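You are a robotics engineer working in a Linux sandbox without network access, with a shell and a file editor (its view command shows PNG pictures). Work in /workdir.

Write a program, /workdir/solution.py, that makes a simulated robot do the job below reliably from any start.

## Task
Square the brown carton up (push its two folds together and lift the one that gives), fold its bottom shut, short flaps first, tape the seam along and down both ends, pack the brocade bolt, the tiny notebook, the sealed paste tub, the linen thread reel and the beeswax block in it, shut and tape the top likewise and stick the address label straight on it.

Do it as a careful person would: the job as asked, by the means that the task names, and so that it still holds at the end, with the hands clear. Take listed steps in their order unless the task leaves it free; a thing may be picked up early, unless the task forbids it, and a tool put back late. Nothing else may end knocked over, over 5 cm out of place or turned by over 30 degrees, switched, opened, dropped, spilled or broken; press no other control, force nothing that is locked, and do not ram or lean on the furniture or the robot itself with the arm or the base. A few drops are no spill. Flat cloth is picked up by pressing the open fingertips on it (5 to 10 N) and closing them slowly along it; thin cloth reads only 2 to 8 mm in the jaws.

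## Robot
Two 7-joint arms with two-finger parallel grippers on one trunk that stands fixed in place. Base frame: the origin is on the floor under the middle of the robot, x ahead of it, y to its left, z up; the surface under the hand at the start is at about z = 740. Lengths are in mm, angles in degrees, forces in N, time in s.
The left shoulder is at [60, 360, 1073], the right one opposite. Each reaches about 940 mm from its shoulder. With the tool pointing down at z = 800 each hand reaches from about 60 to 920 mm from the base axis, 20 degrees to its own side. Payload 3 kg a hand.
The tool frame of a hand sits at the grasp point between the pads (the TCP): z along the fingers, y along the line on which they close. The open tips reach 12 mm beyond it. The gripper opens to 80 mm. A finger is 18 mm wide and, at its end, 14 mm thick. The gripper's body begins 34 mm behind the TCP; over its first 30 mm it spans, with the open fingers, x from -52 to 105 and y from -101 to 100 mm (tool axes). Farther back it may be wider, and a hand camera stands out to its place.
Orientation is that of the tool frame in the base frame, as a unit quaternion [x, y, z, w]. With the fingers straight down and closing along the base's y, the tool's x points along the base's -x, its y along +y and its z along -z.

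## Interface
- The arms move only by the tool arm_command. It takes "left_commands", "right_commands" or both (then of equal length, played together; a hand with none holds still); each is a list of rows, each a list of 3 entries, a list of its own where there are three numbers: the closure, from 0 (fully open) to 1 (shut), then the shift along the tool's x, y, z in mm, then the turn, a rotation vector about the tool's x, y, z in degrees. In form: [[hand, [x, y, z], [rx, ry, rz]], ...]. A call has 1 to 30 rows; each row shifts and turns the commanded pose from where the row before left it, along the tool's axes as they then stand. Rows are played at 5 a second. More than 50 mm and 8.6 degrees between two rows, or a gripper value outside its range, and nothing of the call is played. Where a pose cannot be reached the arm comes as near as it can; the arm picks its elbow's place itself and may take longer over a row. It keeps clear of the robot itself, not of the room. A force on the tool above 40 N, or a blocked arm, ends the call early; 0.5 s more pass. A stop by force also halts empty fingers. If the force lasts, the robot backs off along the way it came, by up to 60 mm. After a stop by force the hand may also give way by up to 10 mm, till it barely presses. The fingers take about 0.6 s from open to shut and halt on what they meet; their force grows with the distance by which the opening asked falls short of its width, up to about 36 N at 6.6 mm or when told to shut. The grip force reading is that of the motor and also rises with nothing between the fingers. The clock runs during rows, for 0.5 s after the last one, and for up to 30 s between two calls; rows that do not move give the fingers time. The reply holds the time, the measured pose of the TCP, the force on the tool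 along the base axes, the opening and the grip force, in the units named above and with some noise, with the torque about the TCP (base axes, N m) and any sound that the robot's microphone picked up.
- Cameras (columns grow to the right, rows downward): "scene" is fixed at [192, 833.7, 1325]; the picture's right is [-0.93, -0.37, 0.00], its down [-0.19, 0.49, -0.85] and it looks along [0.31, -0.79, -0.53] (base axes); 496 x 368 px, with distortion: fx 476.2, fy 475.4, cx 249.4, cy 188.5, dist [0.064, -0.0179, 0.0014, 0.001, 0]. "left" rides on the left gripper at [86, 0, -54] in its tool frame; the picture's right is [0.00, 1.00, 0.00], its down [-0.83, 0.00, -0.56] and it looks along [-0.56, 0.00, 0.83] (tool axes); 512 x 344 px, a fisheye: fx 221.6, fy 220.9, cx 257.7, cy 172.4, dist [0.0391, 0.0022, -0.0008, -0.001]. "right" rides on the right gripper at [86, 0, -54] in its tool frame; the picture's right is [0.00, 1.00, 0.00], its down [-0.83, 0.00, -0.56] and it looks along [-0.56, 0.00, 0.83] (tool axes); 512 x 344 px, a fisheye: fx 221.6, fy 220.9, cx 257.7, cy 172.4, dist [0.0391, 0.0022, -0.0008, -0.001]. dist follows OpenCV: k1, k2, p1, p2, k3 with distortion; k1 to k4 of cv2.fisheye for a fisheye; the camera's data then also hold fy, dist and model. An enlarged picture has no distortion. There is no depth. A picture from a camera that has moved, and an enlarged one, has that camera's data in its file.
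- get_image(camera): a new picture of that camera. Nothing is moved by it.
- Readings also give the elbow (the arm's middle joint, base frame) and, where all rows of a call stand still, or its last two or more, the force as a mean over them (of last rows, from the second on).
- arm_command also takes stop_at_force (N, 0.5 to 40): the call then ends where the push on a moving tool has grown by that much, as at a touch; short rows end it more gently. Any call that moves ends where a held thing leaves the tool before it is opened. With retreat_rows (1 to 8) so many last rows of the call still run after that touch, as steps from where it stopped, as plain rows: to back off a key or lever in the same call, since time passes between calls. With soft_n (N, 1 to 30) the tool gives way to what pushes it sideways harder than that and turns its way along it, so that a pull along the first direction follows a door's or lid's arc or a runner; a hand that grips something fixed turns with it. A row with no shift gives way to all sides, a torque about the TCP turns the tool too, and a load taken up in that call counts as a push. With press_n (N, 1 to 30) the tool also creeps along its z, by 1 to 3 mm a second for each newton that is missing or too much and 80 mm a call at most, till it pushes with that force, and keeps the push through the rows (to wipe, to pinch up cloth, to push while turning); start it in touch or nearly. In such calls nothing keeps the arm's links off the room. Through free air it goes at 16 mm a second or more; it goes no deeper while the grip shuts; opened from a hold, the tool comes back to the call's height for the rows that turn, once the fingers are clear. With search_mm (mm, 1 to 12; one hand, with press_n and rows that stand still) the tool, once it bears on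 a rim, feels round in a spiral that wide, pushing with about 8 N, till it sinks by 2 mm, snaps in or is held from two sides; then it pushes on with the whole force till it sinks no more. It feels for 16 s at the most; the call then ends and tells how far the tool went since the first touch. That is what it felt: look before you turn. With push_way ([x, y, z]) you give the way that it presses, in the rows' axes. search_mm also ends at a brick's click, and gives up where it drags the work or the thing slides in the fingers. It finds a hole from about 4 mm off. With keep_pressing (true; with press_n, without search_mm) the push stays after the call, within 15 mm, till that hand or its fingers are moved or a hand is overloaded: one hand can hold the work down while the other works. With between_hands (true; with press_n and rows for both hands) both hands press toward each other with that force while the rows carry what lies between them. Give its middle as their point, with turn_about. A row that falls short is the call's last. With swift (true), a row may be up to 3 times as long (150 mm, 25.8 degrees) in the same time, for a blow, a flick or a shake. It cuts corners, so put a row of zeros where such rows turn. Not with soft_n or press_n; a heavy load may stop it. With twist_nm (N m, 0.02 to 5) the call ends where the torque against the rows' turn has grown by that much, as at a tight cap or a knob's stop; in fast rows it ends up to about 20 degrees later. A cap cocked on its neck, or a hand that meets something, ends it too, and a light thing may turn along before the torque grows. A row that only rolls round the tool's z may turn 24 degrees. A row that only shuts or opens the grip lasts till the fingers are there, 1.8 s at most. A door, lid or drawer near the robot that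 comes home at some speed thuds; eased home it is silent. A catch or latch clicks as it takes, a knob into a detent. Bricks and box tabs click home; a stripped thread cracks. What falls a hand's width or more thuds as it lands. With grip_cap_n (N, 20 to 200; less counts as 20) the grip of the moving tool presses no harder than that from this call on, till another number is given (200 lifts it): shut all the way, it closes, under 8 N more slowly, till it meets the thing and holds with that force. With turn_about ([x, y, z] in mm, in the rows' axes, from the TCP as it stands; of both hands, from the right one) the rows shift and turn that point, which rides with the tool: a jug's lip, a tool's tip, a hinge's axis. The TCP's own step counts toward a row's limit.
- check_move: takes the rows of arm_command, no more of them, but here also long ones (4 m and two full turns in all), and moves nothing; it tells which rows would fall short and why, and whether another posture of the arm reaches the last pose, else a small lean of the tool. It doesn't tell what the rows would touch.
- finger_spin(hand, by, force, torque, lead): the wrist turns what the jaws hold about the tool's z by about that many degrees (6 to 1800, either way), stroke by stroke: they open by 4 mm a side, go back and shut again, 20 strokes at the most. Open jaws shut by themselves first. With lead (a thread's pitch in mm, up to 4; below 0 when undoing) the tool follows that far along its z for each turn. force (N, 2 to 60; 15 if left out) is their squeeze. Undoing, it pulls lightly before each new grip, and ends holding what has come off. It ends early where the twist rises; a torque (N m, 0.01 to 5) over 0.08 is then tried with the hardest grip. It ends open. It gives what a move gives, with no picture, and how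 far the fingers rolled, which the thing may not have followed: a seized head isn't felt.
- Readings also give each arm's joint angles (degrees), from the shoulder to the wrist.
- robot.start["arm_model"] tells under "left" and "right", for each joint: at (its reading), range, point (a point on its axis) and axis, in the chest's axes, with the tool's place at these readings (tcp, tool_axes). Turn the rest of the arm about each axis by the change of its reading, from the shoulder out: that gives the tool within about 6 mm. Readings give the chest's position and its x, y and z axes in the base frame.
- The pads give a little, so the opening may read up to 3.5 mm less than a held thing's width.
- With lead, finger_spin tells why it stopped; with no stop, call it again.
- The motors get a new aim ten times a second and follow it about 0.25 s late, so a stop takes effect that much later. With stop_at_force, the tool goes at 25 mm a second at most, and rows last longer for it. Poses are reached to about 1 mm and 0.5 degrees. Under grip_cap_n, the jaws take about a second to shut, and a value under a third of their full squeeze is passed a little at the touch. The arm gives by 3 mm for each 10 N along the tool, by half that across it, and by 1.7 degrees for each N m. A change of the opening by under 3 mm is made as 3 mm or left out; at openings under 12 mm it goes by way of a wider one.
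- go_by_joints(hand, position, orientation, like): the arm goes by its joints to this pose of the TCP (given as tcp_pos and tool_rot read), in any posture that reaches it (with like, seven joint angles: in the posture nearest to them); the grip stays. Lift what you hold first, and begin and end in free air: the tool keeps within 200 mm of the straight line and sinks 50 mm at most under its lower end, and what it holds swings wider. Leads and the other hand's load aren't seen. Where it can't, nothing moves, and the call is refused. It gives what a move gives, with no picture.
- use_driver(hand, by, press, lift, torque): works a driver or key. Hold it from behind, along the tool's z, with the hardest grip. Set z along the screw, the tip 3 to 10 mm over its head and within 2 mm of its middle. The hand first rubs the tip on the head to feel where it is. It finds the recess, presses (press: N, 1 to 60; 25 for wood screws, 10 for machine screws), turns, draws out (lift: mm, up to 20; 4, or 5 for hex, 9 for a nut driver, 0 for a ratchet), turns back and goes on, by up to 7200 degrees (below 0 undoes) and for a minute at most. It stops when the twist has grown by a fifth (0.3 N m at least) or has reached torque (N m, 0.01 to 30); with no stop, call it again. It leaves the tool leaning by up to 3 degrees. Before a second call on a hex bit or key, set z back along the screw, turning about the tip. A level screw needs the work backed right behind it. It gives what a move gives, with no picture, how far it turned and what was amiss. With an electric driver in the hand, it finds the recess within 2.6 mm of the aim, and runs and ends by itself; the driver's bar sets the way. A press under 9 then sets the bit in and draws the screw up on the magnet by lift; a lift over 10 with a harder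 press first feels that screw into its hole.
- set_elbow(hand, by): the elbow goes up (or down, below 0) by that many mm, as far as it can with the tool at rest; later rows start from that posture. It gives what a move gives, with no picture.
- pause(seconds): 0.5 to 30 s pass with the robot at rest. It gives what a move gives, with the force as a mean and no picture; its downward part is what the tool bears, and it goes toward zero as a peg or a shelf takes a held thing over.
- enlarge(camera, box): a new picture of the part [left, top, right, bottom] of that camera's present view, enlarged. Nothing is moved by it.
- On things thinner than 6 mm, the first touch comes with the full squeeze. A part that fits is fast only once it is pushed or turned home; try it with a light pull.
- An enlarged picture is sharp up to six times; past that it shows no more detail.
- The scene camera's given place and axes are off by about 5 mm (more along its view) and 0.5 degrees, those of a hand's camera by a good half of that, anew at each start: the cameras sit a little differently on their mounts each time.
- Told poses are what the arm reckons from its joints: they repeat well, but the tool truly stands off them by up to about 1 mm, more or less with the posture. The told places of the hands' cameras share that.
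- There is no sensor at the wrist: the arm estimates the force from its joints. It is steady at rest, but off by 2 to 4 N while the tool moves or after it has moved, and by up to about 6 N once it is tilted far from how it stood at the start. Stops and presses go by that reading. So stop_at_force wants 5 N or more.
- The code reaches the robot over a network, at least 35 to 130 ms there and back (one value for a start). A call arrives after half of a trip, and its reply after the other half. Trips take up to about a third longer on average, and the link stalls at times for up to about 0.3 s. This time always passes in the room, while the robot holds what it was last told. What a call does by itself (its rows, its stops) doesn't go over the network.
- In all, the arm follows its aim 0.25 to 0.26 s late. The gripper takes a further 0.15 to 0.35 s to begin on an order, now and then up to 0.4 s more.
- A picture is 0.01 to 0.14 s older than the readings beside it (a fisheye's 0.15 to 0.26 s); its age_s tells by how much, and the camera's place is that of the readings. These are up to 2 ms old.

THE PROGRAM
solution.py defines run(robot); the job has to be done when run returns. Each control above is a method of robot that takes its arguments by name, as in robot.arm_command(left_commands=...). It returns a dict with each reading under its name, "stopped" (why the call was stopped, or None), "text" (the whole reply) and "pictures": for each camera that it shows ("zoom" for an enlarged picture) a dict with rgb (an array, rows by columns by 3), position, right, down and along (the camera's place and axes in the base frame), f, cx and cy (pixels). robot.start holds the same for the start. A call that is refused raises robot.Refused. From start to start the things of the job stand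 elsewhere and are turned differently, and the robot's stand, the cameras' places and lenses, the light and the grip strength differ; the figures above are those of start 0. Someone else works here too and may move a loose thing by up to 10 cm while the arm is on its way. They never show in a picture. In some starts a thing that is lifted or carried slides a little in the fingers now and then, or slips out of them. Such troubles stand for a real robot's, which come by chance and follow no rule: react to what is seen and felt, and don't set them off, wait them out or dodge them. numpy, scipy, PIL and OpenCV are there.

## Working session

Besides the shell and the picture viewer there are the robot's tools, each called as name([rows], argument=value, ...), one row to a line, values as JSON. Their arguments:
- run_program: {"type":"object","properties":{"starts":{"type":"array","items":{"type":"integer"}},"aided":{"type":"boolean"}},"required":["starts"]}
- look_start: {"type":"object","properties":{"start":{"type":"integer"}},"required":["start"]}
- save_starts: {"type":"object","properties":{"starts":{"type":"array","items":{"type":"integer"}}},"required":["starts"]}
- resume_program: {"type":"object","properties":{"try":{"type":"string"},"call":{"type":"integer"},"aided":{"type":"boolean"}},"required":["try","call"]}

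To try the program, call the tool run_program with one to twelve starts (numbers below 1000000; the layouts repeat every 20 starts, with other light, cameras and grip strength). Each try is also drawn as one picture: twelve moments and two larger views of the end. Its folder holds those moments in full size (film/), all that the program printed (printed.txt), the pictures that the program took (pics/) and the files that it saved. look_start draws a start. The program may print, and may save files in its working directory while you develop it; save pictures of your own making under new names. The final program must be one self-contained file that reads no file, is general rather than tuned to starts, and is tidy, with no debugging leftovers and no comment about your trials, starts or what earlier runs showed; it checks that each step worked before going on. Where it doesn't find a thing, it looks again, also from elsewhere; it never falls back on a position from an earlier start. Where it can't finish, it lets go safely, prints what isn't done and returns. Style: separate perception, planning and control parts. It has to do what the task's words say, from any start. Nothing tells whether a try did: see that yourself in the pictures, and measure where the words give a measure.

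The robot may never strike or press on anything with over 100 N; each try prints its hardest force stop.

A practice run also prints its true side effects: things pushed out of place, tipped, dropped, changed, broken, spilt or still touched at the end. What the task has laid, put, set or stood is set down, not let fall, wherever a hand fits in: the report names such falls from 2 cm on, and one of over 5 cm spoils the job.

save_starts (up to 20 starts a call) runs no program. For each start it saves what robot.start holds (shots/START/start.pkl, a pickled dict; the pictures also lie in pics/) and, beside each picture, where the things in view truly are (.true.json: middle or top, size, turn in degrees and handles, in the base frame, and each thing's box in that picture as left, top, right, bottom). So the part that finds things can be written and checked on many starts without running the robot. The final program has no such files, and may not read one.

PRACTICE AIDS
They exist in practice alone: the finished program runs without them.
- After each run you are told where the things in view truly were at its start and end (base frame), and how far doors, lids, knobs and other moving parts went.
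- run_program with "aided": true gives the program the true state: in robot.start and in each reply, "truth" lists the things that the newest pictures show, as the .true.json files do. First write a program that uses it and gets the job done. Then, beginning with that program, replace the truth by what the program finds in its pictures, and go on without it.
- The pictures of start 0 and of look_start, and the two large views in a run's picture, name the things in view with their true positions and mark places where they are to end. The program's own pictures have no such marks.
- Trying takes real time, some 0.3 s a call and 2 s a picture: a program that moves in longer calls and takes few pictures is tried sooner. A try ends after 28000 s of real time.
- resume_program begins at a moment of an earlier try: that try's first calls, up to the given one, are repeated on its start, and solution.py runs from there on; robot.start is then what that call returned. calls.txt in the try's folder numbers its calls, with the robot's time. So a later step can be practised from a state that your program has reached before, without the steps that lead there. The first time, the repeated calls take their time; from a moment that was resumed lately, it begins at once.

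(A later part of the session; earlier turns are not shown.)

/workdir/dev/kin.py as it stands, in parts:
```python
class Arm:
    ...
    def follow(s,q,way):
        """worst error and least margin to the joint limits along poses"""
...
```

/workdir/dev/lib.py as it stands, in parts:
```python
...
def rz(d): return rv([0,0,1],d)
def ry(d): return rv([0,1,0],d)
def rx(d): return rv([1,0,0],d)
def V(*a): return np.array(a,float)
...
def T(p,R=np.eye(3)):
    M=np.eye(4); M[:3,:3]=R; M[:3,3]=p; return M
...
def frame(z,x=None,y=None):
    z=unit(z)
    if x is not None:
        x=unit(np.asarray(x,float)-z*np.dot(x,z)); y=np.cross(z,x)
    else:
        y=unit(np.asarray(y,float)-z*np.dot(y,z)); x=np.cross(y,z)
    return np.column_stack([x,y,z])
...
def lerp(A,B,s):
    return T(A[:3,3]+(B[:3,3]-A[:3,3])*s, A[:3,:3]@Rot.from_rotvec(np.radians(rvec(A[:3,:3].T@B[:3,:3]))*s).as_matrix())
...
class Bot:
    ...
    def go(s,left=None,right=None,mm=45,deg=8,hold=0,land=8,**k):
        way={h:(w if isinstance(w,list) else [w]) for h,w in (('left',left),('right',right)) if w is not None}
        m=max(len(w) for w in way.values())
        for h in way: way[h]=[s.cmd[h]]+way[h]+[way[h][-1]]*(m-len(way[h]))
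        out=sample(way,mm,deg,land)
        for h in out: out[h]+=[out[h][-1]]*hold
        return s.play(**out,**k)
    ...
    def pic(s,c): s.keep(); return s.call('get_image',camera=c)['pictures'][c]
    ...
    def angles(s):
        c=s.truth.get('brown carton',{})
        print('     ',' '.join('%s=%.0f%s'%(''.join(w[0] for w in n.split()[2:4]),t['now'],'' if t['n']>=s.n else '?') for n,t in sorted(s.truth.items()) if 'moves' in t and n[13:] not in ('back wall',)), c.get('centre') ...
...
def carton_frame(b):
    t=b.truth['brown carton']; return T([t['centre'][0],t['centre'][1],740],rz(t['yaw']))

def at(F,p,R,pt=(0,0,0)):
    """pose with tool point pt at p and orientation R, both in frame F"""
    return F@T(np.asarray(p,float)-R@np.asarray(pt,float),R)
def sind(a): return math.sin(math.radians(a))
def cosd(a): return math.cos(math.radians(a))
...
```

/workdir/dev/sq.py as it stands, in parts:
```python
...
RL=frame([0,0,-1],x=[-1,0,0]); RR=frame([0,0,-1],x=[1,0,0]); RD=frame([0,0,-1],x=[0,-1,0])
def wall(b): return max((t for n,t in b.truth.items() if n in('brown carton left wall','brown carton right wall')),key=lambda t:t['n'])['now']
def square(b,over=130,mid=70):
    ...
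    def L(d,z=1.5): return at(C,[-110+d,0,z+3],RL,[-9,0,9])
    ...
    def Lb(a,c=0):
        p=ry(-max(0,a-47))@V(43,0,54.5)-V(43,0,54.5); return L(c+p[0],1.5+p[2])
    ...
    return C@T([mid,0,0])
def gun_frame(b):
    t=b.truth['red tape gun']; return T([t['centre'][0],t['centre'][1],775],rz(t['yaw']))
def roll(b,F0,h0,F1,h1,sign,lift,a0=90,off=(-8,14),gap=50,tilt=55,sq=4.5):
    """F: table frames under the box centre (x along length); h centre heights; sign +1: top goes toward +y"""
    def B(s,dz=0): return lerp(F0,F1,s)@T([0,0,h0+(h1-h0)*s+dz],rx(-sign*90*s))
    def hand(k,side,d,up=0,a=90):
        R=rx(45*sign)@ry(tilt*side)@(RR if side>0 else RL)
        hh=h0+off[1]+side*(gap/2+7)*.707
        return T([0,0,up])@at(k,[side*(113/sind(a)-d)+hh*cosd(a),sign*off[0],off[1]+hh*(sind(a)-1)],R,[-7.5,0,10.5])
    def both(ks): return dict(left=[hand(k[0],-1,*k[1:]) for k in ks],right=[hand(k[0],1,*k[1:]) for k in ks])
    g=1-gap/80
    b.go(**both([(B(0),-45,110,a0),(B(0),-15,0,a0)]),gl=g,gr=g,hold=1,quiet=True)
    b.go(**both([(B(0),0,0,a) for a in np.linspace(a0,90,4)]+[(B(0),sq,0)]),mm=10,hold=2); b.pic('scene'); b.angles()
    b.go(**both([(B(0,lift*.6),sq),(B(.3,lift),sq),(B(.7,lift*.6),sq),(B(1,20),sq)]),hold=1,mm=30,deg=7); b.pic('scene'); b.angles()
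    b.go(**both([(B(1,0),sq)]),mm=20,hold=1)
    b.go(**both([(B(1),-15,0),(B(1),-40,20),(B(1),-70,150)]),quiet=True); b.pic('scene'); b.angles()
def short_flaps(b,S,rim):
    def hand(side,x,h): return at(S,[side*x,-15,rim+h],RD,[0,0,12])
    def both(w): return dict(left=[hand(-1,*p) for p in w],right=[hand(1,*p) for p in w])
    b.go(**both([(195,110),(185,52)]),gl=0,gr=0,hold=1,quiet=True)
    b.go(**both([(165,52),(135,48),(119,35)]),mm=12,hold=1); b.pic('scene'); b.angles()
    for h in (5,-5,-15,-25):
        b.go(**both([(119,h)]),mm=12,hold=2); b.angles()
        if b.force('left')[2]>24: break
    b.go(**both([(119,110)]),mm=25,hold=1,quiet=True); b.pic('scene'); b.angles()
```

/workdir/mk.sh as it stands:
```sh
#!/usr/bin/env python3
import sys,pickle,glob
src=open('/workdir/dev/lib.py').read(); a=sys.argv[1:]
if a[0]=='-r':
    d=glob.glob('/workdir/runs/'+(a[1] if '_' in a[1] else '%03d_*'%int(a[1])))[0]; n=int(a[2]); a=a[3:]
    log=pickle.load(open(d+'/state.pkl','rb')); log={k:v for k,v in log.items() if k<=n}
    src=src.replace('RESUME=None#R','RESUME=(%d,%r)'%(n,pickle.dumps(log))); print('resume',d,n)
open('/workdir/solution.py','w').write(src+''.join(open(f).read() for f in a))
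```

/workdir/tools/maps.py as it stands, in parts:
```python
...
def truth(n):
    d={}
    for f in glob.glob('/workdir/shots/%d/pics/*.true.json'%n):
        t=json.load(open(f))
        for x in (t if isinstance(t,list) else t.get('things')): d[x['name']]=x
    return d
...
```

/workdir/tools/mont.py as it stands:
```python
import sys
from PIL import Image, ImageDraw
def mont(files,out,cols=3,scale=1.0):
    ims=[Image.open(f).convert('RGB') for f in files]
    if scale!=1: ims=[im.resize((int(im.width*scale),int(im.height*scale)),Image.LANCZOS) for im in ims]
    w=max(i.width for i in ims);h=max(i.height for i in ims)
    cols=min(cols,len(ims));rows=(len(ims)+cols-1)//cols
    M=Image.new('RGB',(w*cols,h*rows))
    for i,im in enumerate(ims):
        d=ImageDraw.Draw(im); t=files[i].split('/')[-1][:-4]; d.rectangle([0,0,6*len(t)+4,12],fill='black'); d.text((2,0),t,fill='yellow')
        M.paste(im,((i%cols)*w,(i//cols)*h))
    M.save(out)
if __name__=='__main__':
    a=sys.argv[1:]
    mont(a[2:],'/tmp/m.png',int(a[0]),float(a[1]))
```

resume_program(try="020_start68", call=13, aided=true)

```text
start 68: the program ran to its end; ended at 78 s after 16 calls; force stops 0; side effects: kit carton right is still touched; kit carton left is still touched; picture: runs/025_start68/film.png
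truly, at the start (base frame, mm): brown carton middle [559.0, 102.0, 742.0], turned -85.0 degrees; brocade bolt middle [663.0, 420.0, 758.0], turned -89.0 degrees; brown carton inside top [514.0, 99.0, 818.0], turned -85.0 degrees; tiny notebook middle [707.0, 324.0, 755.0], turned -95.0 degrees; sealed paste tub middle [602.0, 326.0, 765.0], turned -91.0 degrees; linen thread reel middle [497.0, 323.0, 765.0], turned -91.0 degrees; beeswax block middle [523.0, 417.0, 756.0], turned -83.0 degrees; address label middle [614.0, -414.0, 821.0], turned -95.0 degrees; goods board middle [598.0, 376.0, 743.0], turned -91.0 degrees; brown carton back wall middle [571.0, -47.0, 751.0], turned to 178.0 degrees (shut 90.0, open 0.0); brown carton right wall middle [573.0, -82.0, 744.0], turned to 2.0 degrees (shut 90.0, open 0.0); brown carton back bottom flap middle [482.0, -54.0, 751.0], turned to 0.0 degrees (shut 90.0, open 0.0); brown carton right bottom flap middle [489.0, -89.0, 744.0], turned to -0.0 degrees (shut 90.0, open 0.0); brown carton back top flap middle [659.0, -40.0, 751.0], turned to 0.0 degrees (shut 90.0, open 0.0); brown carton right top flap middle [658.0, -75.0, 744.0], turned to -0.0 degrees (shut 90.0, open 0.0); red tape gun middle [637.0, -263.0, 775.0], turned -5.0 degrees
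truly, at the end (base frame, mm): brown carton middle [562.0, 33.0, 742.0], turned -84.0 degrees; brocade bolt middle [663.0, 420.0, 758.0], turned -89.0 degrees; tiny notebook middle [707.0, 324.0, 755.0], turned -95.0 degrees; sealed paste tub middle [602.0, 326.0, 765.0], turned -91.0 degrees; linen thread reel middle [497.0, 323.0, 765.0], turned -91.0 degrees; beeswax block middle [523.0, 417.0, 756.0], turned -83.0 degrees; address label middle [614.0, -414.0, 821.0], turned -95.0 degrees; brown carton right wall middle [574.0, -81.0, 820.0], turned to 87.9 degrees (shut 90.0, open 0.0); brown carton left wall middle [552.0, 142.0, 819.0], turned to 87.9 degrees (shut 90.0, open 0.0); brown carton right bottom flap middle [489.0, -89.0, 820.0], turned to 0.0 degrees (shut 90.0, open 0.0); brown carton left bottom flap middle [467.0, 134.0, 819.0], turned to 0.0 degrees (shut 90.0, open 0.0); brown carton left top flap middle [636.0, 150.0, 819.0], turned to 0.0 degrees (shut 90.0, open 0.0); brown carton right top flap middle [658.0, -72.0, 820.0], turned to 0.0 degrees (shut 90.0, open 0.0); brown carton back wall middle [563.0, 28.0, 896.0], turned to 92.2 degrees (shut 90.0, open 0.0); brown carton back bottom flap middle [474.0, 20.0, 896.0], turned to 0.0 degrees (shut 90.0, open 0.0); brown carton back top flap middle [651.0, 37.0, 896.0], turned to 0.0 degrees (shut 90.0, open 0.0)
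truly, parts that move: brown carton back wall turns from 90 (shut) to 0 (open) degrees: 178 at the start, 90.4 to 178 on the way, 92.2 at the end; brown carton right wall turns from 90 (shut) to 0 (open) degrees: 2 at the start, 2 to 89.7 on the way, 87.9 at the end; brown carton back bottom flap turns from 90 (shut) to 0 (open) degrees: 0 at the start, 0 to 0 on the way, 0 at the end; brown carton right bottom flap turns from 90 (shut) to 0 (open) degrees: -0 at the start, -0 to -0 on the way, 0 at the end; brown carton back top flap turns from 90 (shut) to 0 (open) degrees: 0 at the start, 0 to 0 on the way, 0 at the end; brown carton right top flap turns from 90 (shut) to 0 (open) degrees: -0 at the start, -0 to -0 on the way, 0 at the end; brown carton left wall turns from 90 (shut) to 0 (open) degrees: 82.3 at the start, 82.3 to 89.7 on the way, 87.9 at the end; brown carton left bottom flap turns from 90 (shut) to 0 (open) degrees: 0 at the start, 0 to 0 on the way, 0 at the end
#16 light up t=61 |L e(0 2 -1) F(0 4 0) o44 |R e(1 -2 -0) F(1 -4 -1) o44
   z [562.0, 31.0, 742.0] 0 89.2
#19 between t=65 |L e(0 2 -1) F(-0 8 0) o44 |R e(0 -2 -1) F(3 -9 -0) o44
   z [562.0, 30.0, 742.0] 0 89.3
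#23 82 up t=70 |L e(0 5 -0) F(-1 14 -0) o44 |R e(2 -5 -1) F(2 -15 -0) o44
   z [564.0, 30.0, 756.0] 0 89.7
#28 closed up t=78 |L e(0 3 1) F(-0 12 0) o0 |R e(1 -3 0) F(3 -12 -2) o0
   z [562.0, 33.0, 742.0] 0 87.9
real 68 s, began at 5201
```

```bash
cd /workdir
cat > dev/e14.py <<'E'
def main(b):
    b.strict=False
    F0=carton_frame(b)
    def hand(side,d,z,tilt):
        return at(F0,[side*(113-d),-8,z],rx(45)@ry(tilt*side)@(RR if side>0 else RL),[-9,0,12])
    def both(ks): return dict(left=[hand(-1,*k) for k in ks],right=[hand(1,*k) for k in ks])
    def st(): b.pic('scene'); print('   z',b.truth['brown carton']['centre'],b.truth['brown carton']['tilt'],wall(b))
    b.go(**both([(-45,230,60),(-35,118,60)]),gl=.45,gr=.45,hold=1,quiet=True)
    for t in (60,65,70,75):
        b.go(**both([(-8,118,t)]),mm=10,quiet=True)
        b.go(**both([(4,118,t)]),mm=10,hold=1,quiet=True)
        b.go(**both([(4,133,t)]),mm=5,hold=2,tag='up %d'%t); st()
        b.go(**both([(4,118,t),(-8,118,t)]),mm=10,quiet=True)
E
./mk.sh -r 020_start68 13 dev/sq.py dev/e14.py
```

```text
resume /workdir/runs/020_start68 13
```

resume_program(try="020_start68", call=13, aided=true)

```text
start 68: the program ran to its end; ended at 78 s after 21 calls; force stops 0; side effects: none; picture: runs/026_start68/film.png
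truly, at the start (base frame, mm): brown carton middle [559.0, 102.0, 742.0], turned -85.0 degrees; brocade bolt middle [663.0, 420.0, 758.0], turned -89.0 degrees; brown carton inside top [514.0, 99.0, 818.0], turned -85.0 degrees; tiny notebook middle [707.0, 324.0, 755.0], turned -95.0 degrees; sealed paste tub middle [602.0, 326.0, 765.0], turned -91.0 degrees; linen thread reel middle [497.0, 323.0, 765.0], turned -91.0 degrees; beeswax block middle [523.0, 417.0, 756.0], turned -83.0 degrees; address label middle [614.0, -414.0, 821.0], turned -95.0 degrees; goods board middle [598.0, 376.0, 743.0], turned -91.0 degrees; brown carton back wall middle [571.0, -47.0, 751.0], turned to 178.0 degrees (shut 90.0, open 0.0); brown carton right wall middle [573.0, -82.0, 744.0], turned to 2.0 degrees (shut 90.0, open 0.0); brown carton back bottom flap middle [482.0, -54.0, 751.0], turned to 0.0 degrees (shut 90.0, open 0.0); brown carton right bottom flap middle [489.0, -89.0, 744.0], turned to -0.0 degrees (shut 90.0, open 0.0); brown carton back top flap middle [659.0, -40.0, 751.0], turned to 0.0 degrees (shut 90.0, open 0.0); brown carton right top flap middle [658.0, -75.0, 744.0], turned to -0.0 degrees (shut 90.0, open 0.0); red tape gun middle [637.0, -263.0, 775.0], turned -5.0 degrees
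truly, at the end (base frame, mm): brown carton middle [563.0, 31.0, 742.0], turned -84.0 degrees; brocade bolt middle [663.0, 420.0, 758.0], turned -89.0 degrees; tiny notebook middle [707.0, 324.0, 755.0], turned -95.0 degrees; sealed paste tub middle [602.0, 326.0, 765.0], turned -91.0 degrees; linen thread reel middle [497.0, 323.0, 765.0], turned -91.0 degrees; beeswax block middle [523.0, 417.0, 756.0], turned -83.0 degrees; address label middle [614.0, -414.0, 821.0], turned -95.0 degrees; brown carton left wall middle [551.0, 139.0, 819.0], turned to 87.6 degrees (shut 90.0, open 0.0); brown carton right wall middle [575.0, -83.0, 819.0], turned to 87.6 degrees (shut 90.0, open 0.0); brown carton right bottom flap middle [491.0, -92.0, 818.0], turned to 0.0 degrees (shut 90.0, open 0.0); brown carton left bottom flap middle [467.0, 130.0, 819.0], turned to 0.0 degrees (shut 90.0, open 0.0); brown carton left top flap middle [636.0, 149.0, 819.0], turned to 0.0 degrees (shut 90.0, open 0.0); brown carton right top flap middle [660.0, -74.0, 818.0], turned to 0.0 degrees (shut 90.0, open 0.0); brown carton back wall middle [564.0, 25.0, 895.0], turned to 92.4 degrees (shut 90.0, open 0.0); brown carton back bottom flap middle [475.0, 16.0, 895.0], turned to 0.0 degrees (shut 90.0, open 0.0); brown carton back top flap middle [652.0, 35.0, 895.0], turned to 0.0 degrees (shut 90.0, open 0.0)
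truly, parts that move: brown carton back wall turns from 90 (shut) to 0 (open) degrees: 178 at the start, 90.9 to 178 on the way, 92.4 at the end; brown carton right wall turns from 90 (shut) to 0 (open) degrees: 2 at the start, 2 to 89.1 on the way, 87.6 at the end; brown carton back bottom flap turns from 90 (shut) to 0 (open) degrees: 0 at the start, 0 to 0 on the way, 0 at the end; brown carton right bottom flap turns from 90 (shut) to 0 (open) degrees: -0 at the start, -0 to -0 on the way, 0 at the end; brown carton back top flap turns from 90 (shut) to 0 (open) degrees: 0 at the start, 0 to 0 on the way, 0 at the end; brown carton right top flap turns from 90 (shut) to 0 (open) degrees: -0 at the start, -0 to -0 on the way, 0 at the end; brown carton left wall turns from 90 (shut) to 0 (open) degrees: 82.3 at the start, 82.3 to 89.1 on the way, 87.6 at the end; brown carton left bottom flap turns from 90 (shut) to 0 (open) degrees: 0 at the start, 0 to 0 on the way, 0 at the end
#17 up 60 t=61 |L e(-0 5 -1) F(0 8 1) o44 |R e(1 -5 -0) F(2 -9 -1) o44
   z [561.0, 31.0, 742.0] 0 89.1
#22 up 65 t=66 |L e(1 4 -2) F(-1 9 0) o44 |R e(1 -5 -0) F(4 -9 0) o44
   z [563.0, 31.0, 742.0] 0 88.7
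#27 up 70 t=72 |L e(1 5 -1) F(-0 8 -0) o44 |R e(1 -5 -1) F(3 -9 -0) o44
   z [564.0, 31.0, 757.0] 0 89.0
#32 up 75 t=77 |L e(1 5 -2) F(-1 9 1) o44 |R e(1 -5 -1) F(3 -11 -1) o44
   z [564.0, 31.0, 756.0] 0 88.6
real 84 s, began at 5385
```

```bash
cd /workdir
cat > tools/reach1.py <<'E'
import sys; sys.path.insert(0,'/workdir/tools')
exec(open('/workdir/dev/lib.py').read()); exec(open('/workdir/dev/kin.py').read())
st=pickle.load(open('/workdir/shots/0/start.pkl','rb')); A={h:Arm(st,h) for h in H}
RL=frame([0,0,-1],x=[-1,0,0]); RR=frame([0,0,-1],x=[1,0,0]); RD=frame([0,0,-1],x=[0,-1,0])
def main():
  for camup in (0,1):
    for psi,z0,z1 in ((45,125,150),(65,120,88)):
      print('camup',camup,'psi',psi)
      for x in (450,550,650):
        o=''
        for y,yaw in ((-100,-90),(130,-90),(0,-65),(0,-115)):
          F=T([x,y,740],rz(yaw))
          for h,side in (('left',-1),('right',1)):
            def P(s,d=0,up=0,tilt=75): return at(F,[side*(113+d),-40+80*s,z0+(z1-z0)*s+up],rx(psi-90*s)@ry(tilt*side)@(RR if side>0 else RL)@rz(180*camup),[0,0,12])
            way=[at(F,[side*200,0,330],RD)]
            if camup: way+=[at(F,[side*200,0,330],ry(45*side)@RD@rz(side*0)), at(F,[side*200,0,300],ry(75*side)@RD)]
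            way+=[P(0,40,150),P(0),P(.5,0,70),P(1),P(1,40,150)]
            q,e,m=A[h].follow(A[h].q0,way); o+=' %s %3.0f/%2.0f(j%d)'%(h[0],e,*m)
          o+=' |'
        print(x,o)
if __name__=='__main__': main()
E
time python3 tools/reach1.py
```

```text
camup 0 psi 45
450  l  18/ 0(j6) r  11/ 0(j7) | l   2/ 0(j7) r  52/ 0(j6) | l  71/ 0(j4) r   0/ 8(j7) | l   0/ 9(j7) r 196/ 0(j2) |
550  l   0/11(j7) r   0/18(j4) | l   0/20(j4) r   0/14(j7) | l 188/ 0(j2) r   0/18(j7) | l   0/20(j7) r 188/ 0(j2) |
650  l   0/11(j7) r   0/ 9(j7) | l   0/11(j7) r   0/13(j7) | l 106/ 0(j2) r  49/ 6(j2) | l  44/ 7(j2) r 106/ 0(j2) |
camup 0 psi 65
450  l 156/ 0(j6) r 250/ 0(j5) | l   0/ 1(j4) r 177/ 0(j6) | l 161/ 0(j4) r   0/15(j2) | l   1/ 0(j7) r 247/ 0(j2) |
550  l  49/ 0(j2) r   0/11(j4) | l   0/13(j2) r 173/ 0(j5) | l 293/ 0(j2) r   0/ 7(j7) | l   1/10(j7) r 293/ 0(j2) |
650  l   0/ 2(j2) r   0/ 1(j7) | l   0/ 0(j7) r   1/ 0(j2) | l 143/ 0(j2) r  46/ 5(j2) | l  43/ 5(j2) r 143/ 0(j2) |
camup 1 psi 45
450  l   0/15(j4) r   0/12(j4) | l   0/14(j4) r   0/18(j4) | l  25/ 0(j4) r   0/32(j7) | l   0/31(j7) r  24/ 0(j4) |
550  l   0/26(j7) r   0/29(j4) | l   0/31(j4) r   0/26(j7) | l   0/11(j4) r   0/23(j7) | l   0/22(j7) r   0/13(j4) |
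650  l   0/19(j7) r   0/23(j7) | l   0/23(j7) r   0/18(j7) | l   0/25(j5) r 122/ 0(j7) | l 142/ 0(j7) r   0/23(j5) |
camup 1 psi 65
450  l   0/13(j4) r   0/10(j4) | l   0/13(j4) r   0/16(j4) | l  25/ 0(j4) r   0/37(j4) | l   0/37(j4) r  24/ 0(j4) |
550  l   0/30(j4) r   0/28(j4) | l   0/29(j4) r   0/32(j4) | l   0/ 9(j4) r   0/41(j2) | l   0/41(j2) r   0/10(j4) |
650  l   0/41(j2) r   0/46(j4) | l   0/46(j2) r   0/41(j2) | l   0/22(j5) r  53/ 6(j2) | l  48/ 5(j2) r   0/20(j5) |
real	0m5.499s
user	0m5.442s
sys	0m0.091s
```

```bash
cd /workdir; python3 tools/mont.py 3 1 runs/020_start48/film/0[2-7]*.png
```

```text
(no output)
```

View /tmp/m.png

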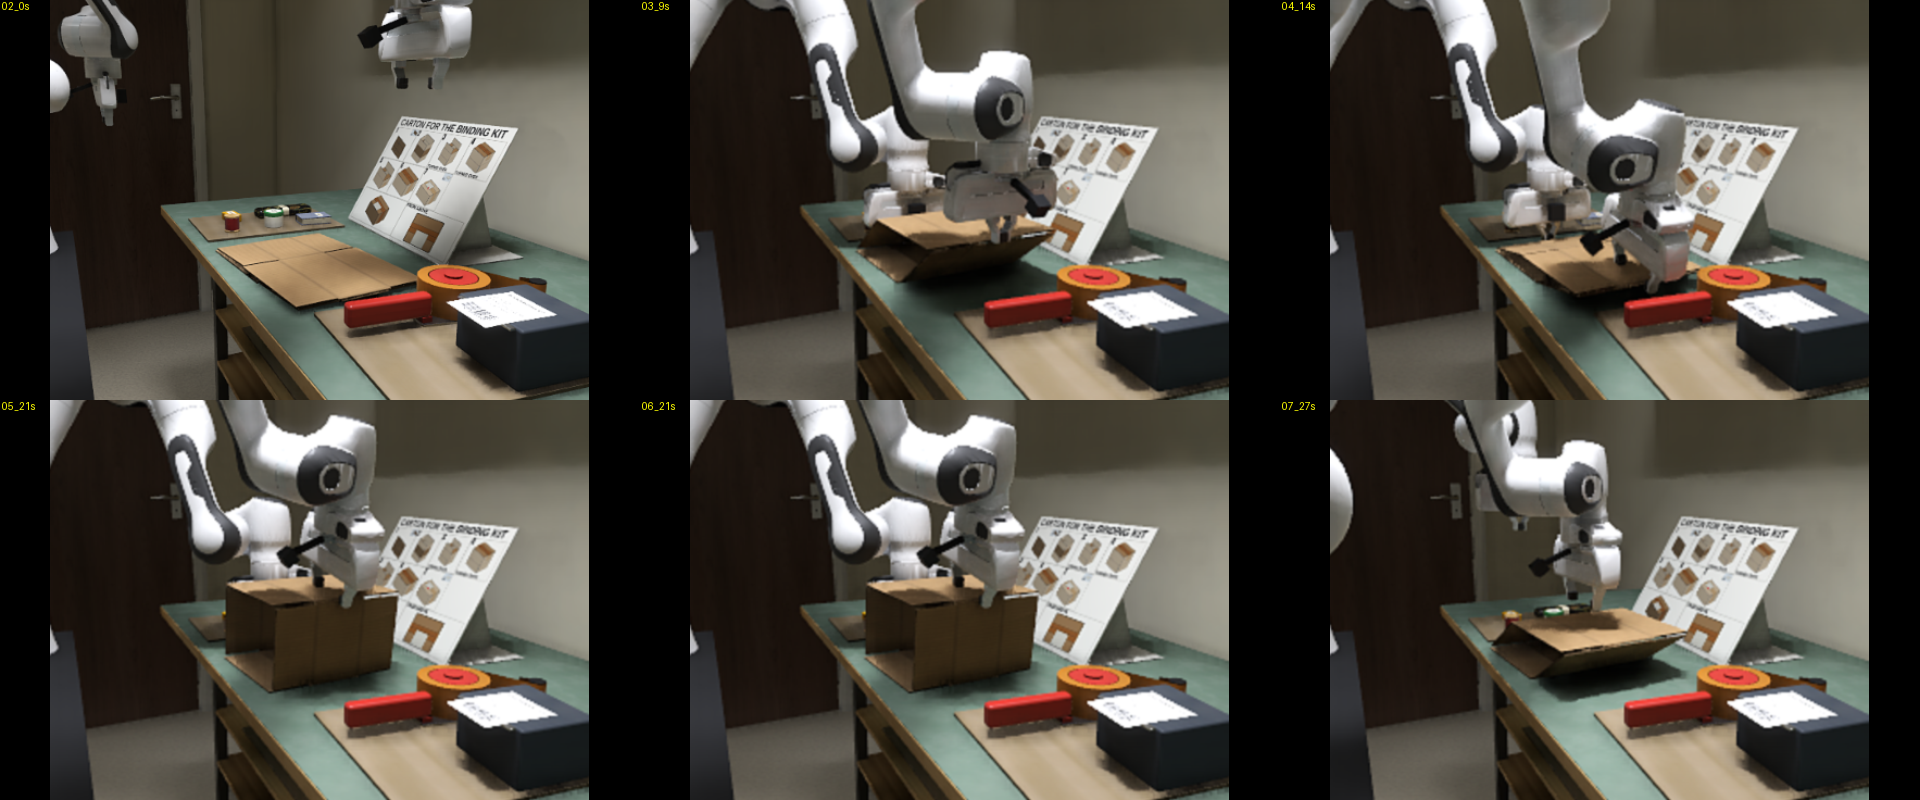

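```bash
cd /workdir; python3 - <<'E'
s=open('dev/sq.py').read()
i=s.index("    def Lb("); j=s.index("def gun_frame")
s=s[:i]+'''    def Lb(a):
        p=ry(-max(0,a-49))@V(43,0,54.5)-V(43,0,54.5); return L(p[0],1.5+p[2])
    def Vh(a,d,dz): return at(C,[110+150*cosd(a)+3*sind(a)-d,0,6+150*sind(a)+dz],ry(12)@RD,[0,-40,-5])
    b.go(right=[Vh(a0,-8,70),Vh(a0,-8,3)],gr=0,quiet=True)
    A=list(range(20,101,5))
    b.go(left=[L(0)]+[Lb(a) for a in A],right=[Vh(a0,2,3)]+[Vh(a,2,np.interp(a,[40,60],[3,-1])) for a in A],hold=1); b.angles()
    if wall(b)<90: return None
    def O(a): return Vh(a,2,-1)
    b.go(left=[T(C[:3,0]*-25+V(0,0,25))@b.cmd['left'],at(C,[-330,0,250],RL)],quiet=True)
    b.go(right=[O(a) for a in range(105,over+1,5)],hold=25,quiet=True)
    b.go(right=[O(a) for a in range(over-5,89,-5)]+[T(C[:3,0]*30+V(0,0,8))@O(90),T(C[:3,0]*60+V(0,0,60))@O(90)],hold=2,mm=25,quiet=True); b.pic('scene'); b.angles()
    return C
'''+s[j:]
i=s.index("def roll("); j=s.index("def short_flaps")
s=s[:i]+'''def roll(b,F0,h0,F1,h1,lift,off,psi,gap=30,tilt=75,sq=4):
    """F: table frames under the box centre (x along length); h centre heights; top goes toward +y"""
    def B(s,dz=0): return lerp(F0,F1,s)@T([0,0,h0+(h1-h0)*s+dz],rx(-90*s))
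    def hand(side,k,d,up=0):
        return T([0,0,up])@at(k,[side*(113-d),off[0],off[1]],rx(psi)@ry(tilt*side)@(RL if side>0 else RR),[9,0,12])
    def both(ks): return dict(left=[hand(-1,*k) for k in ks],right=[hand(1,*k) for k in ks])
    g=1-gap/80
    b.go(**{h:[at(F0,[side*230,0,310],ry(45*side)@RD),hand(side,B(0),-60,130),hand(side,B(0),-28)] for h,side in zip(H,(-1,1))},gl=g,gr=g,hold=1,quiet=True)
    b.go(**both([(B(0),sq)]),mm=10,hold=2); b.pic('scene'); b.angles()
    b.go(**both([(B(0,lift*.5),sq),(B(.3,lift),sq),(B(.7,lift*.7),sq),(B(1,20),sq)]),hold=1,mm=30,deg=7); b.pic('scene'); b.angles()
    b.go(**both([(B(1,0),sq)]),mm=20,hold=1)
    b.go(**both([(B(1),-15,0),(B(1),-60,20),(B(1),-100,150)]),quiet=True); b.pic('scene'); b.angles()
    b.go(**{h:[at(F1,[side*230,0,330],ry(45*side)@RD)] for h,side in zip(H,(-1,1))},quiet=True)
'''+s[j:]
s=s.replace("for h in (5,-5,-15,-25):","for h in (5,-10,-20,-28):")
open('dev/sq.py','w').write(s)
E
cat > dev/e12.py <<'E'
def main(b):
    b.pic('scene')
    F=square(b)
    if F is None or wall(b)<50: return
    F=carton_frame(b); a=wall(b)
    S=T([F[0,3]-10,F[1,3]-55,740],rz(-90)); b.mem['S']=S
    roll(b,F@T([55*cosd(a),0,0]),78,S,125.5,75,(-20,47),35)
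    short_flaps(b,S,176)
E
./mk.sh dev/sq.py dev/e12.py
```

```text
(no output)
```

run_program(starts=[8,48], aided=true)

```text
start 8: the program ran to its end; ended at 69 s after 30 calls; force stops 0; side effects: none; picture: runs/027_start8/film.png
truly, at the start (base frame, mm): brown carton middle [559.0, 103.0, 742.0], turned -85.0 degrees; brocade bolt middle [663.0, 420.0, 758.0], turned -89.0 degrees; brown carton inside top [514.0, 99.0, 818.0], turned -85.0 degrees; tiny notebook middle [707.0, 324.0, 755.0], turned -95.0 degrees; sealed paste tub middle [602.0, 326.0, 765.0], turned -91.0 degrees; linen thread reel middle [496.0, 323.0, 765.0], turned -91.0 degrees; beeswax block middle [523.0, 418.0, 756.0], turned -83.0 degrees; address label middle [614.0, -414.0, 821.0], turned -95.0 degrees; brown carton back bottom flap middle [482.0, -54.0, 751.0], turned to 0.0 degrees (shut 90.0, open 0.0); brown carton right bottom flap middle [489.0, -89.0, 744.0], turned to -0.0 degrees (shut 90.0, open 0.0); brown carton back wall middle [571.0, -47.0, 751.0], turned to 178.0 degrees (shut 90.0, open 0.0); goods board middle [597.0, 376.0, 743.0], turned -91.0 degrees; brown carton front bottom flap middle [470.0, 96.0, 742.0], turned to 0.0 degrees (shut 90.0, open 0.0); brown carton back top flap middle [659.0, -40.0, 751.0], turned to 0.0 degrees (shut 90.0, open 0.0); brown carton left bottom flap middle [471.0, 131.0, 748.0], turned to 0.0 degrees (shut 90.0, open 0.0); brown carton left wall middle [556.0, 138.0, 748.0], turned to 2.0 degrees (shut 90.0, open 0.0)
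truly, at the end (base frame, mm): brown carton middle [467.0, 63.0, 866.0], turned -90.0 degrees; brocade bolt middle [663.0, 420.0, 758.0], turned -89.0 degrees; brown carton inside top [544.0, 63.0, 911.0], turned -90.0 degrees; tiny notebook middle [707.0, 324.0, 755.0], turned -95.0 degrees; sealed paste tub middle [602.0, 326.0, 765.0], turned -91.0 degrees; linen thread reel middle [496.0, 323.0, 765.0], turned -91.0 degrees; beeswax block middle [523.0, 418.0, 756.0], turned -83.0 degrees; address label middle [614.0, -414.0, 821.0], turned -95.0 degrees; brown carton left bottom flap middle [543.0, 139.0, 929.0], turned to 65.6 degrees (shut 90.0, open 0.0); brown carton right bottom flap middle [544.0, -15.0, 929.0], turned to 65.5 degrees (shut 90.0, open 0.0); brown carton front bottom flap middle [467.0, 63.0, 955.0], turned to 0.0 degrees (shut 90.0, open 0.0); brown carton back bottom flap middle [620.0, 62.0, 955.0], turned to 0.0 degrees (shut 90.0, open 0.0); brown carton left wall middle [543.0, 174.0, 866.0], turned to 89.2 degrees (shut 90.0, open 0.0); brown carton right wall middle [544.0, -50.0, 866.0], turned to 89.2 degrees (shut 90.0, open 0.0); brown carton back wall middle [620.0, 62.0, 866.0], turned to 90.8 degrees (shut 90.0, open 0.0); brown carton left top flap middle [543.0, 174.0, 782.0], turned to -0.0 degrees (shut 90.0, open 0.0)
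truly, parts that move: brown carton back bottom flap turns from 90 (shut) to 0 (open) degrees: 0 at the start, 0 to 0 on the way, 0 at the end; brown carton right bottom flap turns from 90 (shut) to 0 (open) degrees: -0 at the start, -0 to 126.2 on the way, 65.5 at the end; brown carton back wall turns from 90 (shut) to 0 (open) degrees: 178 at the start, 48 to 178 on the way, 90.8 at the end; brown carton front bottom flap turns from 90 (shut) to 0 (open) degrees: 0 at the start, 0 to 0 on the way, 0 at the end; brown carton back top flap turns from 90 (shut) to 0 (open) degrees: 0 at the start, 0 to 0 on the way, -0 at the end; brown carton left bottom flap turns from 90 (shut) to 0 (open) degrees: 0 at the start, 0 to 126.5 on the way, 65.6 at the end; brown carton left wall turns from 90 (shut) to 0 (open) degrees: 2 at the start, 2 to 132 on the way, 89.2 at the end; brown carton left top flap turns from 90 (shut) to 0 (open) degrees: 0 at the start, 0 to 0 on the way, -0 at the end
#6  t=19 |L e(-0 5 -1) F(-2 13 0) o0 |R e(3 -5 2) F(0 -12 6) o80
      bb=0 bt=0 fb=0? ft=0? lb=0 lt=0 lw=102 rb=-0 [555.0, 100.0, 742.0] -85.0 0
      bb=0 bt=0 fb=0? ft=0? lb=0? lt=-0? lw=85 rb=-0 rt=-0 rw=85 [552.0, 117.0, 742.0] -85.0 0
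#14  t=43 |L e(-0 5 -1) F(-0 12 0) o30 |R e(2 -5 -1) F(2 -9 1) o30
      bb=0 bt=0? fb=0? ft=0? lb=-0 lt=-0 lw=88 rb=-0 rt=-0 rw=88 [553.0, 116.0, 742.0] -84.0 0
#16  t=47 |L e(0 5 -1) F(1 10 2) o30 |R e(2 -5 -1) F(1 -9 -2) o30
      bb=0 bt=0 fb=0 ft=0? lb=-0 lt=-0 lw=90 rb=-0 rt=-0? rw=89? [467.0, 63.0, 885.0] -90.0 90
#18  t=49 |L e(1 5 0) F(1 11 2) o30 |R e(2 -4 1) F(2 -8 4) o30
      bb=0 bt=-0? fb=0 ft=0? lb=-0 lt=-0 lw=89 rb=-0 rt=-0? rw=89? [467.0, 64.0, 866.0] -90.0 90
#23  t=62 |L e(-0 2 0) F(1 5 2) o79 |R e(1 -2 -0) F(-1 -3 1) o79
      bb=0 bt=-0? fb=0 ft=1 lb=52 lt=-0 lw=90 rb=52 rt=-0? rw=89? [467.0, 62.0, 866.0] -90.0 90
#25  t=63 |L e(0 -1 2) F(1 -3 6) o80 |R e(1 2 2) F(-0 4 5) o80
      bb=0 bt=-0? fb=0 ft=0 lb=80 lt=-0 lw=90 rb=80 rt=-0? rw=89? [467.0, 62.0, 866.0] -90.0 90
#26  t=64 |L e(0 -2 3) F(0 -2 6) o80 |R e(0 2 2) F(1 4 4) o80
      bb=0 bt=-0? fb=0 ft=0 lb=100 lt=-0 lw=90 rb=100 rt=-0? rw=89? [467.0, 62.0, 866.0] -90.0 90
#27  t=66 |L e(0 -1 3) F(1 0 7) o80 |R e(1 1 3) F(1 1 5) o80
      bb=0 bt=-0? fb=0 ft=0 lb=116 lt=-0 lw=90 rb=116 rt=-0? rw=89? [467.0, 62.0, 866.0] -90.0 90
#28  t=67 |L e(0 -1 2) F(1 -0 6) o80 |R e(0 1 2) F(-0 2 6) o80
      bb=0 bt=-0? fb=0 ft=0 lb=126 lt=-0 lw=90 rb=126 rt=-0? rw=89? [467.0, 62.0, 866.0] -90.0 90
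      bb=0 bt=-0? fb=0 ft=1 lb=66 lt=-0 lw=89 rb=66 rt=-0? rw=89? [467.0, 63.0, 866.0] -90.0 90
real 168 s, began at 5611

start 48: the program ran to its end; ended at 68 s after 30 calls; force stops 0; side effects: none; picture: runs/027_start48/film.png
truly, at the start (base frame, mm): brown carton middle [559.0, 103.0, 742.0], turned -85.0 degrees; brocade bolt middle [663.0, 420.0, 758.0], turned -89.0 degrees; brown carton inside top [514.0, 99.0, 818.0], turned -85.0 degrees; tiny notebook middle [707.0, 324.0, 755.0], turned -95.0 degrees; sealed paste tub middle [602.0, 326.0, 765.0], turned -91.0 degrees; linen thread reel middle [496.0, 323.0, 765.0], turned -91.0 degrees; beeswax block middle [523.0, 418.0, 756.0], turned -83.0 degrees; address label middle [614.0, -414.0, 821.0], turned -95.0 degrees; red tape gun middle [637.0, -262.0, 775.0], turned -5.0 degrees; brown carton right top flap middle [658.0, -75.0, 744.0], turned to -0.0 degrees (shut 90.0, open 0.0); brown carton back top flap middle [659.0, -40.0, 751.0], turned to 0.0 degrees (shut 90.0, open 0.0); brown carton right wall middle [573.0, -82.0, 744.0], turned to 2.0 degrees (shut 90.0, open 0.0); brown carton back wall middle [571.0, -47.0, 751.0], turned to 178.0 degrees (shut 90.0, open 0.0); brown carton right bottom flap middle [489.0, -89.0, 744.0], turned to -0.0 degrees (shut 90.0, open 0.0); brown carton back bottom flap middle [482.0, -54.0, 751.0], turned to 0.0 degrees (shut 90.0, open 0.0); carton leaflet middle [896.0, 116.0, 873.0], turned -92.0 degrees
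truly, at the end (base frame, mm): brown carton middle [469.0, 62.0, 866.0], turned -90.0 degrees; brocade bolt middle [663.0, 420.0, 758.0], turned -89.0 degrees; brown carton inside top [546.0, 62.0, 911.0], turned -90.0 degrees; tiny notebook middle [707.0, 324.0, 755.0], turned -95.0 degrees; sealed paste tub middle [602.0, 326.0, 765.0], turned -91.0 degrees; linen thread reel middle [496.0, 323.0, 765.0], turned -91.0 degrees; beeswax block middle [523.0, 418.0, 756.0], turned -83.0 degrees; address label middle [614.0, -414.0, 821.0], turned -95.0 degrees; brown carton right bottom flap middle [546.0, -15.0, 930.0], turned to 64.6 degrees (shut 90.0, open 0.0); brown carton left bottom flap middle [546.0, 139.0, 929.0], turned to 66.4 degrees (shut 90.0, open 0.0); brown carton front bottom flap middle [469.0, 62.0, 955.0], turned to 0.1 degrees (shut 90.0, open 0.0); brown carton back bottom flap middle [623.0, 63.0, 955.0], turned to 0.0 degrees (shut 90.0, open 0.0); brown carton left wall middle [546.0, 174.0, 866.0], turned to 90.2 degrees (shut 90.0, open 0.0); brown carton right wall middle [546.0, -49.0, 866.0], turned to 90.2 degrees (shut 90.0, open 0.0); brown carton back wall middle [623.0, 63.0, 866.0], turned to 89.8 degrees (shut 90.0, open 0.0); brown carton left top flap middle [546.0, 174.0, 782.0], turned to 0.0 degrees (shut 90.0, open 0.0)
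truly, parts that move: brown carton right top flap turns from 90 (shut) to 0 (open) degrees: -0 at the start, -0 to -0 on the way, -0 at the end; brown carton back top flap turns from 90 (shut) to 0 (open) degrees: 0 at the start, 0 to 0 on the way, 0 at the end; brown carton right wall turns from 90 (shut) to 0 (open) degrees: 2 at the start, 2 to 130.4 on the way, 90.2 at the end; brown carton back wall turns from 90 (shut) to 0 (open) degrees: 178 at the start, 49.6 to 178 on the way, 89.8 at the end; brown carton right bottom flap turns from 90 (shut) to 0 (open) degrees: -0 at the start, -0 to 124.7 on the way, 64.6 at the end; brown carton back bottom flap turns from 90 (shut) to 0 (open) degrees: 0 at the start, 0 to 0 on the way, 0 at the end; brown carton left wall turns from 90 (shut) to 0 (open) degrees: 2 at the start, 2 to 95.5 on the way, 90.2 at the end; brown carton left top flap turns from 90 (shut) to 0 (open) degrees: 0 at the start, 0 to 0 on the way, 0 at the end
#6  t=19 |L e(1 5 2) F(-3 12 4) o0 |R e(2 -5 4) F(-0 -11 8) o80
      bb=0 bt=0 lb=0 lt=0 lw=96 rb=-0? rt=-0? rw=96 [557.0, 116.0, 742.0] -85.0 0
      bb=0 bt=0 fb=0? ft=0? lb=0? lt=0? lw=83 rb=0 rt=-0 rw=83 [555.0, 118.0, 742.0] -85.0 0
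#14  t=42 |L e(0 5 0) F(2 8 1) o30 |R e(1 -4 -0) F(3 -7 1) o30
      bb=0 bt=0? fb=0? ft=0? lb=0 lt=0 lw=86 rb=0 rt=-0 rw=86 [555.0, 121.0, 742.0] -84.0 0
#16  t=46 |L e(2 4 -0) F(2 9 2) o30 |R e(0 -4 -0) F(-0 -6 -1) o30
      bb=0 bt=0? fb=0? ft=0? lb=0 lt=0 lw=89 rb=0 rt=-0 rw=89 [470.0, 67.0, 885.0] -91.0 89
#18  t=48 |L e(2 4 1) F(3 10 2) o30 |R e(0 -4 2) F(-1 -6 3) o30
      bb=0 bt=0? fb=0 ft=0? lb=0 lt=0 lw=89 rb=0 rt=-0 rw=89 [469.0, 66.0, 866.0] -90.0 90
#23  t=60 |L e(2 2 1) F(-0 4 1) o79 |R e(0 -2 1) F(1 -5 2) o79
      bb=0 bt=0? fb=0 ft=0? lb=50 lt=0 lw=91 rb=51 rt=-0? rw=91 [470.0, 62.0, 866.0] -91.0 90
#25  t=62 |L e(2 -2 2) F(-1 -2 4) o80 |R e(-0 2 3) F(-1 3 6) o80
      bb=0 bt=0? fb=0 ft=0? lb=79 lt=0 lw=90 rb=78 rt=-0 rw=90 [470.0, 62.0, 866.0] -91.0 90
#26  t=63 |L e(2 -1 3) F(1 -4 5) o80 |R e(-0 2 3) F(-0 3 6) o80
      bb=0 bt=0? fb=0 ft=0? lb=101 lt=0 lw=90 rb=98 rt=-0 rw=90 [470.0, 62.0, 866.0] -91.0 90
#27  t=65 |L e(2 0 3) F(-0 0 5) o80 |R e(0 0 3) F(1 -1 5) o80
      bb=0 bt=0? fb=0 ft=0? lb=117 lt=0 lw=90 rb=115 rt=-0 rw=90 [470.0, 62.0, 866.0] -91.0 90
#28  t=66 |L e(2 -1 2) F(-0 1 4) o80 |R e(0 1 3) F(-0 1 5) o80
      bb=0? bt=0? fb=0 ft=0? lb=128 lt=0 lw=90 rb=125 rt=-0 rw=90 [470.0, 62.0, 866.0] -91.0 90
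      bb=0 bt=0? fb=0 ft=0? lb=66 lt=0 lw=90 rb=65 rt=-0? rw=90 [469.0, 62.0, 866.0] -90.0 90
real 167 s, began at 5612
```

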